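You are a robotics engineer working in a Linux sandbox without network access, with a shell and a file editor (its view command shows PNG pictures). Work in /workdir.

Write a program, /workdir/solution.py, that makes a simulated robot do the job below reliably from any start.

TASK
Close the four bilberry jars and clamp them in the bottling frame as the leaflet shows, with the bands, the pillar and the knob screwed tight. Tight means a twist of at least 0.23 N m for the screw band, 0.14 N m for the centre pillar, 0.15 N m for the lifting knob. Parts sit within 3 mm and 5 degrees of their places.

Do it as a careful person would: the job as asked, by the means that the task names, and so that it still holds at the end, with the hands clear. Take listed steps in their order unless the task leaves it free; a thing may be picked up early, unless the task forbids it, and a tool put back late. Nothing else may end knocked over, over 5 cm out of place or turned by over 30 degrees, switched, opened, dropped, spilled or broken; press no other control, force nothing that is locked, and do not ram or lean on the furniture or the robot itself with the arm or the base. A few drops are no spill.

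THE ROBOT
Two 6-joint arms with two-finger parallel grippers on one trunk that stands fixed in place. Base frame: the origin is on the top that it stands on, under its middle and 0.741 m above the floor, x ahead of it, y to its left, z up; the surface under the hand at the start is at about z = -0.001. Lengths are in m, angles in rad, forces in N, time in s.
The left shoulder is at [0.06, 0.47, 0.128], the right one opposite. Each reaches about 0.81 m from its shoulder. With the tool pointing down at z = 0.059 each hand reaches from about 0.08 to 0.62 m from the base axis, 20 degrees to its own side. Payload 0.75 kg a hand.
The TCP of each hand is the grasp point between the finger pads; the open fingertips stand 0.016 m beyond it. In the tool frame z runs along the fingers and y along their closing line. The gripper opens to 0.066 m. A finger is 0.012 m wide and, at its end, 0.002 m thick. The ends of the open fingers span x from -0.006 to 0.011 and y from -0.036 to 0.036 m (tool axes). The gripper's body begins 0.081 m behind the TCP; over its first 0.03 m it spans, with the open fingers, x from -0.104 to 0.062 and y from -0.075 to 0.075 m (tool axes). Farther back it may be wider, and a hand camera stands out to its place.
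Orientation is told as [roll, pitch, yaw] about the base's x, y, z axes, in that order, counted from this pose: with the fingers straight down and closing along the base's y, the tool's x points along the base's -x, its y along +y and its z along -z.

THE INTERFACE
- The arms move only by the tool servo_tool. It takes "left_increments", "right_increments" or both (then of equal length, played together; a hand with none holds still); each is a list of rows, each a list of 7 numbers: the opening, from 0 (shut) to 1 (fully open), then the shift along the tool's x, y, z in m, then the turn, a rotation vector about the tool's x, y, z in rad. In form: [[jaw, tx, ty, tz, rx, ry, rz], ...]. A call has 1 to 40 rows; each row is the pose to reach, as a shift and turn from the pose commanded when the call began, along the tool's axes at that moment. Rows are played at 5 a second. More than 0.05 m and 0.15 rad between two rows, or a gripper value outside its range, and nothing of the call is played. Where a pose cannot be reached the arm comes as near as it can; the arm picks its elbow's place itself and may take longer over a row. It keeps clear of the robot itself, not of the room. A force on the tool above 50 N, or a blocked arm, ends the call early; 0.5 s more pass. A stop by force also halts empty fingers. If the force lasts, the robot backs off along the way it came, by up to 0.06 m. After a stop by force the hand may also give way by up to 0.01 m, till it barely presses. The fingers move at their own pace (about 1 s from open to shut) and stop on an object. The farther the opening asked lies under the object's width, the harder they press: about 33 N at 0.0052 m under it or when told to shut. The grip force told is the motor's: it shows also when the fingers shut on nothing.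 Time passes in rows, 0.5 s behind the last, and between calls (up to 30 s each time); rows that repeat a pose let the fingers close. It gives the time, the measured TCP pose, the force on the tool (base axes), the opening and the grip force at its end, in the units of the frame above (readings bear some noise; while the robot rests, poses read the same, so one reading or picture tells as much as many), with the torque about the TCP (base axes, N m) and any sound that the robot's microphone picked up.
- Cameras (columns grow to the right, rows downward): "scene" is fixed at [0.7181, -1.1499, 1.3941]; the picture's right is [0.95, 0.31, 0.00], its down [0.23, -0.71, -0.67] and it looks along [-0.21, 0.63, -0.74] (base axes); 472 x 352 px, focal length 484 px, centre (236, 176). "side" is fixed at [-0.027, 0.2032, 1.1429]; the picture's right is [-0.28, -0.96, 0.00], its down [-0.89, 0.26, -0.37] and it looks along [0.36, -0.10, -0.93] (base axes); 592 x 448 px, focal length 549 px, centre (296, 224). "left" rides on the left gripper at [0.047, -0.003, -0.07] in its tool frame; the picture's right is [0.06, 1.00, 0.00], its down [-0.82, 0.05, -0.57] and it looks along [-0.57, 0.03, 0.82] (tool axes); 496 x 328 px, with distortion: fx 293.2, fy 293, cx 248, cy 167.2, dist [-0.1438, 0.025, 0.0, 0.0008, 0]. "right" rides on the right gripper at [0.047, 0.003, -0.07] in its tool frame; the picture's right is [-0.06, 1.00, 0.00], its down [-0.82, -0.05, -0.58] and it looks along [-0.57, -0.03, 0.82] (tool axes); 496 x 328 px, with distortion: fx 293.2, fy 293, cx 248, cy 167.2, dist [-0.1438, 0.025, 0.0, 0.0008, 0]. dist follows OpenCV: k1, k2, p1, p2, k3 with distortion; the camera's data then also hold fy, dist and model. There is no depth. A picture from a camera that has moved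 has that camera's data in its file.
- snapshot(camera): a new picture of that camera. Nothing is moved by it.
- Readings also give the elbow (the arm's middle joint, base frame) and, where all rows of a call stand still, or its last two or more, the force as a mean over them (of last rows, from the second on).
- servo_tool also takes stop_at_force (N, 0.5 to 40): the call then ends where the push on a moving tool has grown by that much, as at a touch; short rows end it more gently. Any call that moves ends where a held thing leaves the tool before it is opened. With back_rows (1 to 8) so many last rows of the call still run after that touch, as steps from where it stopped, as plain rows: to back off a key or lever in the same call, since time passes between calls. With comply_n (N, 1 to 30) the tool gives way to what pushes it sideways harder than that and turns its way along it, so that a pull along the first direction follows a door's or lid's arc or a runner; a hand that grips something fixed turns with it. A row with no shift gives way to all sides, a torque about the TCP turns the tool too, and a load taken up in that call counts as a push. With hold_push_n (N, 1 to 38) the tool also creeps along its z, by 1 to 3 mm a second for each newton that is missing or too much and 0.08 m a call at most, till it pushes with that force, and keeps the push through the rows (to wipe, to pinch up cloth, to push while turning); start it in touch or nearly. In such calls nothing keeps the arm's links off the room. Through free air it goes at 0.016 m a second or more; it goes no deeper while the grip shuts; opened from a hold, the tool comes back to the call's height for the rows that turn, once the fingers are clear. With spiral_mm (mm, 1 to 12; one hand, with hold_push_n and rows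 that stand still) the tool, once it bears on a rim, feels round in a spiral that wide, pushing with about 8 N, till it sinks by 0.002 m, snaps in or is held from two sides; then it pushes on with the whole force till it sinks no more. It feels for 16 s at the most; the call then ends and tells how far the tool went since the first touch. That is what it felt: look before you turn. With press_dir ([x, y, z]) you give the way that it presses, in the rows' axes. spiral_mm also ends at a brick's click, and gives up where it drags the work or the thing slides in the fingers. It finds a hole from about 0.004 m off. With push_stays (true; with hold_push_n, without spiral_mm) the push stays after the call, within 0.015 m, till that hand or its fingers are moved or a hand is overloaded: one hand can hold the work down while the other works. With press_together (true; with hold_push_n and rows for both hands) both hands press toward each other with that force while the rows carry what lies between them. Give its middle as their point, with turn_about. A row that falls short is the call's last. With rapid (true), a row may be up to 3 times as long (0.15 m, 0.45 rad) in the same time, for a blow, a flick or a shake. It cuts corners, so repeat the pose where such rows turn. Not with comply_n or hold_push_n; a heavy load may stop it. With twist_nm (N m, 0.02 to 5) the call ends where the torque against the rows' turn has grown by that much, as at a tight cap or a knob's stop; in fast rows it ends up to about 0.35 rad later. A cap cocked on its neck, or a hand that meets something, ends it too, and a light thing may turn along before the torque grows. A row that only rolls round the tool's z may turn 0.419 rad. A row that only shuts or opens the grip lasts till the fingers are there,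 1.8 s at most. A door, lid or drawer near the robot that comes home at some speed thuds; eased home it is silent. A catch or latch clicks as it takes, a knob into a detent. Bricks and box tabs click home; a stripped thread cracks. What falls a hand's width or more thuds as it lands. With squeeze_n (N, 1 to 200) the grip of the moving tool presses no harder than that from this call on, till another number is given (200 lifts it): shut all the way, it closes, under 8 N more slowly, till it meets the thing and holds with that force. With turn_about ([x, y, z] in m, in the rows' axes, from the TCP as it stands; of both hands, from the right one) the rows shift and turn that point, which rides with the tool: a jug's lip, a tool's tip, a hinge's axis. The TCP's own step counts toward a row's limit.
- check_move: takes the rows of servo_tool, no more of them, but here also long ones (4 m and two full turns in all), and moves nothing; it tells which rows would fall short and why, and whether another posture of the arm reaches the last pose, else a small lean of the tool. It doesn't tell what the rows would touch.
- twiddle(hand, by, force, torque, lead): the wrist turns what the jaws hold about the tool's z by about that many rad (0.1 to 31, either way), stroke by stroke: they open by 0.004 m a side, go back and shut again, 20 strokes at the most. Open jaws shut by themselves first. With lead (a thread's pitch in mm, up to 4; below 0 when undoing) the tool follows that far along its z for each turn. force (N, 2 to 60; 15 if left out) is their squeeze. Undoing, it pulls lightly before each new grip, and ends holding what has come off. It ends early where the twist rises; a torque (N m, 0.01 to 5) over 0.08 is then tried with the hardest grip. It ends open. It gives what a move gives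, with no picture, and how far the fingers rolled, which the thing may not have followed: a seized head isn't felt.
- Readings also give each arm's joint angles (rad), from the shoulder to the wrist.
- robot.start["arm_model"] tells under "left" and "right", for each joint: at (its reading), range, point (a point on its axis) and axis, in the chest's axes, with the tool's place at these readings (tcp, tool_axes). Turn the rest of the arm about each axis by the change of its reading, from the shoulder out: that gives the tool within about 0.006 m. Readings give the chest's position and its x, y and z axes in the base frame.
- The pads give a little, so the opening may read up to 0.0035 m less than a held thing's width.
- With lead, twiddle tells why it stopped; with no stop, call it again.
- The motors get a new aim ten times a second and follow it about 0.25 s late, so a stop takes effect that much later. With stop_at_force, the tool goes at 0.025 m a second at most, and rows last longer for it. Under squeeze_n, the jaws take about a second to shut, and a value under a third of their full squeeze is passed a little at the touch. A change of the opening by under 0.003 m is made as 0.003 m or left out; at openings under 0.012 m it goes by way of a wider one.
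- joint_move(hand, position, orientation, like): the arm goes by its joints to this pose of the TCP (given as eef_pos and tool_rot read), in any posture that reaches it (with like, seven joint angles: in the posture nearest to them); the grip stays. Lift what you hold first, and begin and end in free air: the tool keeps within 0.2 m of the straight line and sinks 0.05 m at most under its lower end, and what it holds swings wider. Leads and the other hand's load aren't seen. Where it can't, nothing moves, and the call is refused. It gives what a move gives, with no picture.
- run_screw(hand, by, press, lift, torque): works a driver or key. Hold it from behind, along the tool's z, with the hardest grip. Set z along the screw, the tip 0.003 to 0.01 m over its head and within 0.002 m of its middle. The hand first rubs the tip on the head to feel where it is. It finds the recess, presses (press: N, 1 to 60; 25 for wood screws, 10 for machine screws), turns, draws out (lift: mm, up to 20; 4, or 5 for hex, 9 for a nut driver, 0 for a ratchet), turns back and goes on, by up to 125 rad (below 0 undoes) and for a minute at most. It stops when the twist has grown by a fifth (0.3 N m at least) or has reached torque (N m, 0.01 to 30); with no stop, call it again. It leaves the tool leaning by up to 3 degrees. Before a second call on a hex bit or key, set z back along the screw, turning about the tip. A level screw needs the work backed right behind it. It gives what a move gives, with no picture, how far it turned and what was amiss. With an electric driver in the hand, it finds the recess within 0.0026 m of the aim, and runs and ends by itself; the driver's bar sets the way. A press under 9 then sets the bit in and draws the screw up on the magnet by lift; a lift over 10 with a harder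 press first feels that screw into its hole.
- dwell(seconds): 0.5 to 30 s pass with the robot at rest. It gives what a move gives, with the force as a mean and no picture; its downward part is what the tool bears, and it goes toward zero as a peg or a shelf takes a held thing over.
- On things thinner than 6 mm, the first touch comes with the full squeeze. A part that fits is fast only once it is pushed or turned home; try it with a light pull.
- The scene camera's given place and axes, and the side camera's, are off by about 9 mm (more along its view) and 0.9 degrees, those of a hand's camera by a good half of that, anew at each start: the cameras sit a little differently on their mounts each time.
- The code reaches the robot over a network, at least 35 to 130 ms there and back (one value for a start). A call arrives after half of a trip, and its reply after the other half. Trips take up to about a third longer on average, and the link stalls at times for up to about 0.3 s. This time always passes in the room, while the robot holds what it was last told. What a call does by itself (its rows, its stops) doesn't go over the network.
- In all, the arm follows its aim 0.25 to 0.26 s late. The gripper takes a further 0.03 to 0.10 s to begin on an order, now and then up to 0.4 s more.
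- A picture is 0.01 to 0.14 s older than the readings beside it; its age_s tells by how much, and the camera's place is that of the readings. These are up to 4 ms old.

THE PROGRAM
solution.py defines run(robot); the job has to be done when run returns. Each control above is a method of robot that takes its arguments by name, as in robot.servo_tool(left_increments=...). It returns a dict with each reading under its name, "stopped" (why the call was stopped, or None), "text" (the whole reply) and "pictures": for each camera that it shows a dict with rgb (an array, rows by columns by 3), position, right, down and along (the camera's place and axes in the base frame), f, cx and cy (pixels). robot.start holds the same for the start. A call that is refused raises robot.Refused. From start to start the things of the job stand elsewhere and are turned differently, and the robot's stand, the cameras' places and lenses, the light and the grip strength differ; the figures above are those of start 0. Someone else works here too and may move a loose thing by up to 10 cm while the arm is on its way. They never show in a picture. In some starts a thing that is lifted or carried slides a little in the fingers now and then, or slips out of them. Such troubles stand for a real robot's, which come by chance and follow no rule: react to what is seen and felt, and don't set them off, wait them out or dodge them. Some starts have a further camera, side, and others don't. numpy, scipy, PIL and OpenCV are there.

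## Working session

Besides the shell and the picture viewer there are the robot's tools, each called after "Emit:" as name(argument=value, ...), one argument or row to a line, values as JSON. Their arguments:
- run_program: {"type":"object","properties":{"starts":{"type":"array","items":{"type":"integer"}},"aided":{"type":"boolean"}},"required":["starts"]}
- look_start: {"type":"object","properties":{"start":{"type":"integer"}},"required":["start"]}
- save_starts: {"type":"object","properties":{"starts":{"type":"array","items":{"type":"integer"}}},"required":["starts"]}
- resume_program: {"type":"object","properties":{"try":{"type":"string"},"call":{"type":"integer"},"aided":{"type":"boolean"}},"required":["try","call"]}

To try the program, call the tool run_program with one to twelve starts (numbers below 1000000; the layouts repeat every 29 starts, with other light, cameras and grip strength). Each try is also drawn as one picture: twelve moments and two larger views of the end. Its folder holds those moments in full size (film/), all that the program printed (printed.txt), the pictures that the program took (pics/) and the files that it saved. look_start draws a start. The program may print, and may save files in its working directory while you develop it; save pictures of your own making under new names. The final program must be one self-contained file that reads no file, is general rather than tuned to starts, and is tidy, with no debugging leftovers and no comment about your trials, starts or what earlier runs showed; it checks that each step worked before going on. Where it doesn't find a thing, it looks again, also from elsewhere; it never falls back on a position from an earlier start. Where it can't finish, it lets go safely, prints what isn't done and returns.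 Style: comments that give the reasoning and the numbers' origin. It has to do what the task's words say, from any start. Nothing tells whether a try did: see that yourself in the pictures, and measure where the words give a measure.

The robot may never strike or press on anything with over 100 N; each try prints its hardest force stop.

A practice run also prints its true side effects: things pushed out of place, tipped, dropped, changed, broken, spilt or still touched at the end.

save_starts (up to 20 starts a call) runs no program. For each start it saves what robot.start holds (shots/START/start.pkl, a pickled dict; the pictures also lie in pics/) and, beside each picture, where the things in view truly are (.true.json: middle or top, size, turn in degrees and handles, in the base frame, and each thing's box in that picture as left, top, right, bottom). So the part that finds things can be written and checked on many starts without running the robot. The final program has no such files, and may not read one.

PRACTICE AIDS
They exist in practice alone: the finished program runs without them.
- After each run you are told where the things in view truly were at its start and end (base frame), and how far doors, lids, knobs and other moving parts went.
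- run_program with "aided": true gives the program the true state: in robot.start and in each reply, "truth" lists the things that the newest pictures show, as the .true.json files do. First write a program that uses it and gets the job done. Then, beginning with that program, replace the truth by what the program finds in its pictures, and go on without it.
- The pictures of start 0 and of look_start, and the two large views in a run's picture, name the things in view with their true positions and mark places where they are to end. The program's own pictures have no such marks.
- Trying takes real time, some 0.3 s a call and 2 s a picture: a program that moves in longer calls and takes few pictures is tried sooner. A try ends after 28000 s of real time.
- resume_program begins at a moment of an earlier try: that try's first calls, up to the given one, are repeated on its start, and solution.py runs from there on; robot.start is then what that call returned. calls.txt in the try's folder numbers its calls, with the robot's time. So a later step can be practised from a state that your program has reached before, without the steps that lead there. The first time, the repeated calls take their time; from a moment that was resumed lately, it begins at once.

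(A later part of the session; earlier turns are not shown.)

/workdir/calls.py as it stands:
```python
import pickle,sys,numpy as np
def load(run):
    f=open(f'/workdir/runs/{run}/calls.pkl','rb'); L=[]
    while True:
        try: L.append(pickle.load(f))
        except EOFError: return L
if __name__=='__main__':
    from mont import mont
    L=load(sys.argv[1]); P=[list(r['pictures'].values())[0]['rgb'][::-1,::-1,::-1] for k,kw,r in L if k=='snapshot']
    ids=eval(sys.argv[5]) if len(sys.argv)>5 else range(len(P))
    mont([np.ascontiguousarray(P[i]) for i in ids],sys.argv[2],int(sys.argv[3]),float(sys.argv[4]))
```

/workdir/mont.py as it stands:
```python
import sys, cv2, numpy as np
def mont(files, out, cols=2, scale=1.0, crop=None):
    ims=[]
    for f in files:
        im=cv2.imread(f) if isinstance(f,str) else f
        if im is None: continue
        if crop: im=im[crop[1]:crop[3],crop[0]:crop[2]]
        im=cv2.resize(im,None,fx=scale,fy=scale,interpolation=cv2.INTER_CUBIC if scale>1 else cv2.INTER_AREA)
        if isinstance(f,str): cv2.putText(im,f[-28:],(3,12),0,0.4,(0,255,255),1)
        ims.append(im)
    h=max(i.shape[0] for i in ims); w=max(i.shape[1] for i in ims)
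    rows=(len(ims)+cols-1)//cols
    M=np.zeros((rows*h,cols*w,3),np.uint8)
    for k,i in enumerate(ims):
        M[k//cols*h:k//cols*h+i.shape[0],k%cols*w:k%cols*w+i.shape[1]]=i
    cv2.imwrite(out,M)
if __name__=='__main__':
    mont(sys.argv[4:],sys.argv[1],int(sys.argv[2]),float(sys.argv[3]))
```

```bash
cd /workdir; ./lr 045; grep -n "=====\|TROUBLE\|RESULT\|found\|FATAL\|SEARCH\|shut" runs/045_start138/log.txt | awk -F: '$1>0' | tail -50 | cut -c1-200
```

```text
116 Js J J J R R R R D D D [469 disc is not where it was] ? D B B B B Is P K DONE 989
118 J J J J R [236 fingers did not close properly on ring] [242 ring is not where it was] ? R R R D D D D B B Bss Bs Is Ps K DONE 990
121 [76 jar does not go in] ? Jss J J J R R R R D D D D Bs B B Bs I P K DONE 1035
123 J J J J [230 ring sits askew] R R R R D D D D B B B B I P Ksss DONE 995
125 J J [118 jar is not where it was] ? J J R R R [395 ring sits askew] R D D D D B B B B I P K DONE 996
128 J J J J R R R [401 ring sits askew] R D D D D Bss B B B I P Ksss DONE 1015
135 J J Js Js R R R R D D D D B B Bs B I P K DONE 998
136 J J J J R R R wedged353 wedged356 wedged359 wedged362 [371 ring needs another grip] R D D [476 disc is not where it was] ? D D B B Bs B I P K DONE 978
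137 J J J J R R R R D D D D Bs B B B Issss P K DONE 1022
138 [63 jar does not show in fingers] ? J J J J R R R [423 ring is not on its seat] ? ? ? ? ? ? ? FATAL 517 <run_path>.Stuck: a sealing ring was not found
142 ? J J J Jss R R wedged308 wedged311 R R [410 disc is not where it was] ? D D D D B B Bs B I P regrip966 regrip970 regrip974 FATAL 974 <run_path>.Stuck: the lifting knob could not be screwed home
143 ? ? J J Js J R R R R D D D D B binds632 B B B I P Ksss DONE 1017
38: 72 SEARCH jar False [ 110.   -154.     74.47]
39: 78   found jar 0.7489 0.6702 [ 110.69 -158.13   74.47]
40: 78 ===== jar right lean 0.2 cost 1.485 [ 110.69 -158.13   74.47] [424.1  -26.57  81.47]
47: 88   shut [0.81 0.46 0.75] [ 0.  3. -0.] 0.0517 32.8
67:109   RESULT jar [ 0.09  0.65 -1.59] tilt 0.5 sup 0.71 | TRUE off 3 top 88 tilt 0 fr -94 [373.  30.]
70:109 ===== jar left lean 0.1 cost 1.117 [504.24 245.29  74.47] [312.51 -18.28  81.82]
76:120   shut [0.37 0.25 0.13] [ 0. -0.  0.] 0.0517 32.5
95:140   RESULT jar [ 0.04  0.03 -0.81] tilt 0.8 sup 0.68 | TRUE off 4 top 88 tilt 0 fr -94 [373.  30.]
98:140 ===== jar left lean 0.05 cost 0.7068 [415.73 249.28  74.47] [433.33  84.59  81.69]
106:151   shut [-0.09  0.39 -0.62] [ 3. -2. -0.] 0.0517 32.5
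126:172   RESULT jar [ 0.38  0.51 -0.52] tilt 0.4 sup 0.70 | TRUE off 3 top 88 tilt 0 fr -94 [373.  31.]
129:172 ===== jar left lean 0 cost 0.2733 [281.82 307.07  74.47] [320.59  94.04  81.81]
135:181   shut [0.21 0.4  0.41] [-2.  2. -0.] 0.0519 33.2
153:200   RESULT jar [ 0.52  0.07 -0.93] tilt 0.4 sup 0.60 | TRUE off 5 top 88 tilt 0 fr -94 [373.  31.]
156:200 ===== sealing ring right lean 0 cost 0.3498 [ 394.94 -138.28   20.97] [ 134.   -154.     -2.53]
166:215   shut [ 0.43 -0.35  2.67] [-2. -3. -2.] 0.0448 0.2
173:228 ===== sealing ring right lean 0.05 cost 0.3871 [ 133.25 -156.82   -2.53] [311.91 -17.1   83.  ]
180:238   shut [-0.15  0.33 -0.67] [-1. -1.  0.] 0.0036 17.5
195:254   RESULT sealing ring [-0.33  0.78 -0.92] tilt 1.1 sup 0.88 | TRUE off 1 top 1 tilt 0 fr -94 [373.  31.]
198:254 ===== sealing ring right lean 0 cost 0.7119 [ 469.11 -138.37   20.97] [ 134.   -154.     -2.53]
208:267   shut [ 1.08 -0.98  2.85] [-5. -5. -1.] 0.045 0
216:281 ===== sealing ring right lean 0.1 cost 1.323 [ 133.41 -157.36   -2.53] [423.96 -26.12  82.27]
223:291   shut [-0.43  0.74 -0.59] [-1. -2.  0.] 0.0029 17.2
239:308   RESULT sealing ring [ 0.81  0.01 -2.19] tilt 0.4 sup 0.79 | TRUE off 0 top 1 tilt 0 fr -94 [373.  31.]
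242:308 ===== sealing ring right lean 0 cost 0.6579 [ 320.93 -137.95   20.97] [134.    62.    -2.53]
251:320   shut [-0.12 -0.8   2.75] [-2. -1. -0.] 0.045 0.5
260:335 ===== sealing ring left lean 0 cost 0.2264 [134.15  59.92  -2.53] [321.36  94.21  82.54]
268:348   shut [-0.39  0.54 -0.62] [-0.  2. -0.] 0.0042 17.4
283:364   RESULT sealing ring [-1.67 -0.08 -1.68] tilt 0.6 sup 0.91 | TRUE off 0 top 1 tilt 0 fr -94 [373.  31.]
286:364 ===== sealing ring right lean 0.05 cost 4.891 [ 543.03 -138.63   20.97] [134.    62.    -2.53]
296:379   shut [ 0.34 -0.9   2.71] [-4. -3. -1.] 0.0448 0.4
303:392 ===== sealing ring left lean 0.05 cost 0.5844 [134.77  61.24  -2.53] [431.98  86.66  83.2 ]
310:404   shut [-0.26  1.06 -0.84] [ 2. -1. -0.] 0.0029 16.7
326:421   RESULT sealing ring [-0.43 -1.67 -4.7 ] tilt 2.6 sup 0.55 | TRUE ? fr -94 [373.  31.]
329:423   RESULT sealing ring [-0.57 -1.1  -4.93] tilt 2.4 sup 0.65 | TRUE ? fr -94 [373.  31.]
330:423 TROUBLE the sealing ring is not on its seat
332:423 SEARCH sealing ring False [432.81  86.04  82.89]
333:429   found sealing ring 0.5574 0.1675 [ 405.39 -154.83   -2.53]
334:429   found sealing ring 0.4241 0.2 [426.66  84.47  82.89]
335:429   found sealing ring 0.3307 0.3727 [439.79 135.8   19.38]
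336:429 SEARCH sealing ring False [ 542.93 -138.95   20.08]
337:437 SEARCH sealing ring False [135.08  63.45  -3.01]
338:491 SEARCH sealing ring False [766.   430.    20.97]
339:499 SEARCH sealing ring False [706.   638.    20.97]
340:505 SEARCH sealing ring False [754.   646.    -2.53]
341:511 SEARCH sealing ring False [438.   146.    20.97]
342:517   found sealing ring 0.3086 0.493 [439.22 138.58  20.97]
343:517 FATAL Traceback (most recent call last):
348:    raise Stuck(f"a {shape.name} was not found")
349:<run_path>.Stuck: a sealing ring was not found
```

```bash
cd /workdir && sed -n 303,331p runs/045_start138/log.txt | cut -c1-220; echo; grep -n "===== lifting" runs/045_start142/log.txt; awk '/===== lifting/{f=1} f' runs/045_start142/log.txt | cut -c1-220 | head -70
```

```text
392 ===== sealing ring left lean 0.05 cost 0.5844 [134.77  61.24  -2.53] [431.98  86.66  83.2 ]
396 SEE 61 take sealing ring sup 0.88 seen 1.00 d [1.11 1.21 1.33] [0. 0. 0.]
398 SEE 62 take sealing ring sup 0.83 seen 0.76 d [ 0.96 -0.32 -0.95] [0. 0. 0.]
399     centre [0.05 2.08]
400     centre [ 0.08 -0.17]
401     lower 8.198 0.8247 0
402     lower 2.5 0.7243 3.945
404   shut [-0.26  1.06 -0.84] [ 2. -1. -0.] 0.0029 16.7
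407 SEE 63 held sealing ring sup 0.96 seen 0.59 d [ 0.42  0.45 -0.37] [19.49 10.04 -0.  ]
407 SEE 64 frame bottling frame sup 0.93 seen 0.17 d [-1.45 -1.29 -0.25] [-0.63 -0.62  0.82]
407 SEE 65 target jar sup 0.76 seen 0.72 d [0.03 0.56 0.5 ] [0. 0. 0.]
409     centre [-0.67  0.75]
410     centre [-0.92  0.64]
411     centre [-0.38  0.29]
412     lower 6.864 6.07 0.3336
413     lower 6.07 0.9437 0.4882
414     lower 2.5 -1.506 1.216
415     lower 2.5 -1.491 2.16
415   pose [-0.34 -1.95  0.88] tilt [-10. -42.] F [ 2. -3.  6.] w 0.003
416   pose [-0.44 -1.21  0.67] tilt [ -9. -46.] F [-5.  2.  3.] w 0.003
420   ex -1.7
421 SEE 66 frame bottling frame sup 0.86 seen 0.17 d [ 0.83  0.35 -0.43] [-0.44 -0.88  1.95]
421 SEE 67 set sealing ring sup 0.55 seen 1.00 d [ 0.23 -2.07  4.56] [-10.61  44.75   3.85]
421   RESULT sealing ring [-0.43 -1.67 -4.7 ] tilt 2.6 sup 0.55 | TRUE ? fr -94 [373.  31.]
423 SEE 68 frame bottling frame sup 0.82 seen 0.21 d [-0.19  0.21 -0.41] [ 0.26 -0.05 -0.01]
423 SEE 69 set sealing ring sup 0.65 seen 1.00 d [ 0.53 -1.56  4.8 ] [-1.69 41.03  3.05]
423   RESULT sealing ring [-0.57 -1.1  -4.93] tilt 2.4 sup 0.65 | TRUE ? fr -94 [373.  31.]
423 TROUBLE the sealing ring is not on its seat
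423 SAVED

677:932 ===== lifting knob left lean 0 cost 9.054 [211.6  127.62  21.18] [395.99  33.97 140.28]
932 ===== lifting knob left lean 0 cost 9.054 [211.6  127.62  21.18] [395.99  33.97 140.28]
934 SEE 132 take lifting knob sup 0.76 seen 1.00 d [1.8  0.47 0.65] [0. 0. 0.]
936 SEE 133 take lifting knob sup 0.79 seen 1.00 d [ 0.22 -0.06  0.11] [0. 0. 0.]
937     centre [-1.91  2.45]
938     centre [-0.56  0.5 ]
939     lower 6.392 0.9366 0
941   shut [ 0.61 -0.68 -0.94] [-2.  3.  0.] 0.0381 18.1
944 SEE 134 held lifting knob sup 0.58 seen 0.91 d [0.03 0.08 0.3 ] [ 0.48 -3.77 -0.01]
944 SEE 135 frame bottling frame sup 0.78 seen 0.23 d [ 1.6  -0.89 -0.42] [-0.12  0.36  3.77]
944 SEE 136 target keeper plate sup 0.62 seen 0.60 d [0.63 1.15 0.38] [0. 0. 0.]
946     centre [0.7  0.11]
947     centre [0.41 0.06]
948     lower 9 6.067 0
949     lower 6.067 2.251 0
950     lower 2.5 2.156 8.461
950   pose [ 0.55 -0.1   9.66] tilt [1. 3.] F [ 7. -8. 16.] w 0.0381
950   STIR 0.004
952     lower 2.555 2.158 0
953     lower 2.5 2.16 4.106
953   pose [0.29 0.33 9.66] tilt [4. 3.] F [  8. -11.  13.] w 0.0381
953   STIR 0.006
955     lower 2.5 2.182 5.139
955   pose [0.64 0.41 9.68] tilt [4. 6.] F [  8. -10.  13.] w 0.0381
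955   STIR 0.008
957     lower 2.5 2.294 2.879
957   pose [ 0.36 -0.79  9.79] tilt [5. 7.] F [-2.  1.  4.] w 0.0381
957   pose [ 0.36 -0.79  9.79] tilt [5. 7.] F [-2.  1.  4.] w 0.0381
959   stroke 2.64 R 2.56 [-0.43  0.27 10.95] [  1. -10.] [ 5. -7.  7.] 0.0381 | TRUE ? fr -97 [389.  33.]
963     lower 6.097 1.997 0
964     lower 1.997 1.701 0
965     lower 1.701 -0.3077 0
966   REGRIP 0
970   REGRIP 0
974   REGRIP 0
974 FATAL Traceback (most recent call last):
  File "solution.py", line 2008, in work
    job.assemble()
    ~~~~~~~~~~~~^^
  File "solution.py", line 1901, in assemble
    self.fit(*next_pair(scene, self.arms, shape))
    ~~~~~~~~^^^^^^^^^^^^^^^^^^^^^^^^^^^^^^^^^^^^^
  File "solution.py", line 1877, in fit
    self.put(leg, stack)
    ~~~~~~~~^^^^^^^^^^^^
  File "solution.py", line 1825, in put
    screw(arm, leg.put, seat, stroke_range(scene, arm, stack, tilt_of(leg.put)))
    ~~~~~^^^^^^^^^^^^^^^^^^^^^^^^^^^^^^^^^^^^^^^^^^^^^^^^^^^^^^^^^^^^^^^^^^^^^^^
  File "solution.py", line 1595, in screw
    raise Stuck(f"the {seat.shape.name} could not be screwed home")
<run_path>.Stuck: the lifting knob could not be screwed home
```

```bash
cd /workdir && python3 mont.py /tmp/m.jpg 2 0.75 runs/045_start138/seen/{063,067}.jpg runs/045_start142/seen/{134,136}.jpg; awk '/===== centre/{f=1} /===== lifting/{f=0} f' runs/045_start142/log.txt | cut -c1-180 | grep -v "lower\|tight R"; python3 - <<'E'
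from lab import *
L=load('045_start138')
for i in range(412,424):
    k,kw,r=L[i]; T=[t for t in r.get('truth') or [] if t['name']=='sealing ring' and t['centre'][0]>.4 and t['centre'][1]>0]
    print(i,k,r.get('left_gripper_width'),r.get('left_eef_pos'),list(r['pictures']),[(t['centre'],t['tilt']) for t in T],[l for l in r['text'].split('\n') if 'sound' in l or 'heard' in l])
E
```

```text
843 ===== centre pillar left lean 0 cost 4.144 [387.05 206.94  58.18] [395.69  34.    91.85]
846 SEE 121 take centre pillar sup 0.78 seen 1.00 d [0.84 0.87 0.28] [  0.05   0.01 -30.02]
848 SEE 122 take centre pillar sup 0.84 seen 1.00 d [-0.21  0.08  0.35] [ 0.03  0.01 -8.96]
849     centre [-0.58  0.79]
850     centre [-0.37 -0.03]
854   shut [-0.02 -0.29 -1.54] [-2.  2.  0.] 0.0216 25.3
857 SEE 123 held centre pillar sup 0.77 seen 0.75 d [-0.14 -0.08 -0.02] [-3.82  6.88  0.03]
857 SEE 124 frame bottling frame sup 0.98 seen 0.22 d [-0.52 -0.24 -0.11] [-0.02  0.81 -0.64]
859     centre [-0.51  1.46]
860     centre [-0.78  0.23]
861     centre [ 0.68 -0.47]
862     centre [-0.01 -0.22]
865   pose [-0.24  0.51  5.73] tilt [4. 1.] F [-1.  2. -1.] w 0.0216
868   pose [-0.42  0.23  3.54] tilt [ 6. -2.] F [-8. 10.  0.] w 0.0216
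868   pose [-0.42  0.23  3.54] tilt [ 6. -2.] F [-8. 10.  0.] w 0.0216
870   stroke 3.20 R 2.60 [-0.1   0.32  4.26] [ -5. -15.] [ 3. -3.  2.] 0.0216 | TRUE ? fr -97 [389.  33.]
877   stroke 8.41 R 2.59 [-0.43  0.18  1.55] [-8. -8.] [ 1. -1.  1.] 0.0216 | TRUE ? fr -97 [389.  33.]
884   stroke 13.64 R 2.59 [-1.16  0.39  0.35] [-10.  -7.] [-7.  8.  1.] 0.0216 | TRUE ? fr -97 [389.  33.]
891    [servo_tool] stopped in row 12 (left hand): the torque grew by the amount asked | STOP
894   SCREWED centre pillar 18.68 0.2705 -0.5648
898   ex -0.2
898   PUT centre pillar | TRUE ? fr -97 [389.  33.]
898 SAVED
901 SEE 125 frame bottling frame sup 0.93 seen 0.16 d [ 0.38 -0.54 -0.18] [-0.01 -0.41 -0.82]
901 SEE 126 target centre pillar sup 0.72 seen 1.00 d [-0.04  0.44  0.4 ] [0. 0. 0.]
901 ===== keeper plate left lean 0.2 cost 1.815 [395.86 437.63  18.18] [396.13  33.64 115.29]
903 SEE 127 take keeper plate sup 0.93 seen 0.83 d [1.61 0.5  0.69] [0. 0. 0.]
905 SEE 128 take keeper plate sup 0.94 seen 0.66 d [ 0.21  0.06 -0.08] [0. 0. 0.]
906     centre [-3.7   0.08]
907     centre [0.58 0.82]
908     centre [-1.08 -0.11]
909     centre [-0.11 -0.12]
913   shut [-0.29 -0.5   0.12] [ 0.  1. -0.] 0.0297 25
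916 SEE 129 held keeper plate sup 0.78 seen 0.54 d [ 0.36  0.03 -0.78] [ 0.28  2.2  -0.06]
918     centre [ 0.53 -0.62]
919     centre [ 0.62 -0.08]
920     centre [-0.01 -0.41]
922   pose [-0.93 -1.02 22.89] tilt [  5. -11.] F [-7. 10. -6.] w 0.0297
927   pose [-1.19 -1.   -0.19] tilt [ 5. -9.] F [-4.  5.  4.] w 0.0297
927   pose [-1.19 -1.   -0.19] tilt [ 5. -9.] F [-4.  5.  4.] w 0.0297
931   ex -0.2
932 SEE 130 frame bottling frame sup 0.00 seen 0.00 d [0. 0. 0.] [0. 0. 0.]
932 SEE 131 set keeper plate sup 0.84 seen 0.70 d [ 1.24 -0.54  0.52] [ 1.45 -3.62 -0.31]
932   RESULT keeper plate [-0.55  1.11 -0.75] tilt 0.2 sup 0.84 | TRUE off 1 top 119 tilt 0 fr -97 [389.  33.]
932   PUT keeper plate | TRUE off 1 top 119 tilt 0 fr -97 [389.  33.]
932 SAVED
412 servo_tool 0.0029 [0.4387, 0.1067, 0.1071] [] [([0.433, 0.08, 0.091], 3)] []
413 servo_tool 0.0029 [0.4386, 0.1067, 0.1021] [] [([0.433, 0.08, 0.086], 3)] []
414 servo_tool 0.003 [0.4386, 0.1071, 0.0997] [] [([0.432, 0.081, 0.084], 3)] []
415 servo_tool 0.003 [0.4388, 0.1069, 0.0997] [] [([0.433, 0.08, 0.084], 3)] []
416 servo_tool 0.003 [0.4389, 0.1076, 0.0995] [] [([0.433, 0.081, 0.083], 3)] []
417 servo_tool 0.003 [0.4388, 0.1075, 0.0994] [] [([0.433, 0.081, 0.083], 3)] []
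418 servo_tool 0.0146 [0.44, 0.1108, 0.0996] [] [([0.439, 0.106, 0.073], 42)] []
419 servo_tool 0.015 [0.4399, 0.1106, 0.1145] [] [([0.439, 0.135, 0.017], 118)] []
420 servo_tool 0.0659 [0.4095, 0.097, 0.1274] [] [([0.439, 0.134, 0.016], 116)] []
421 snapshot None None ['left'] [([0.439, 0.134, 0.016], 116)] []
422 servo_tool 0.0659 [0.3703, 0.1079, 0.1463] [] [([0.439, 0.134, 0.016], 116)] []
423 snapshot None None ['left'] [([0.439, 0.134, 0.016], 116)] []
```

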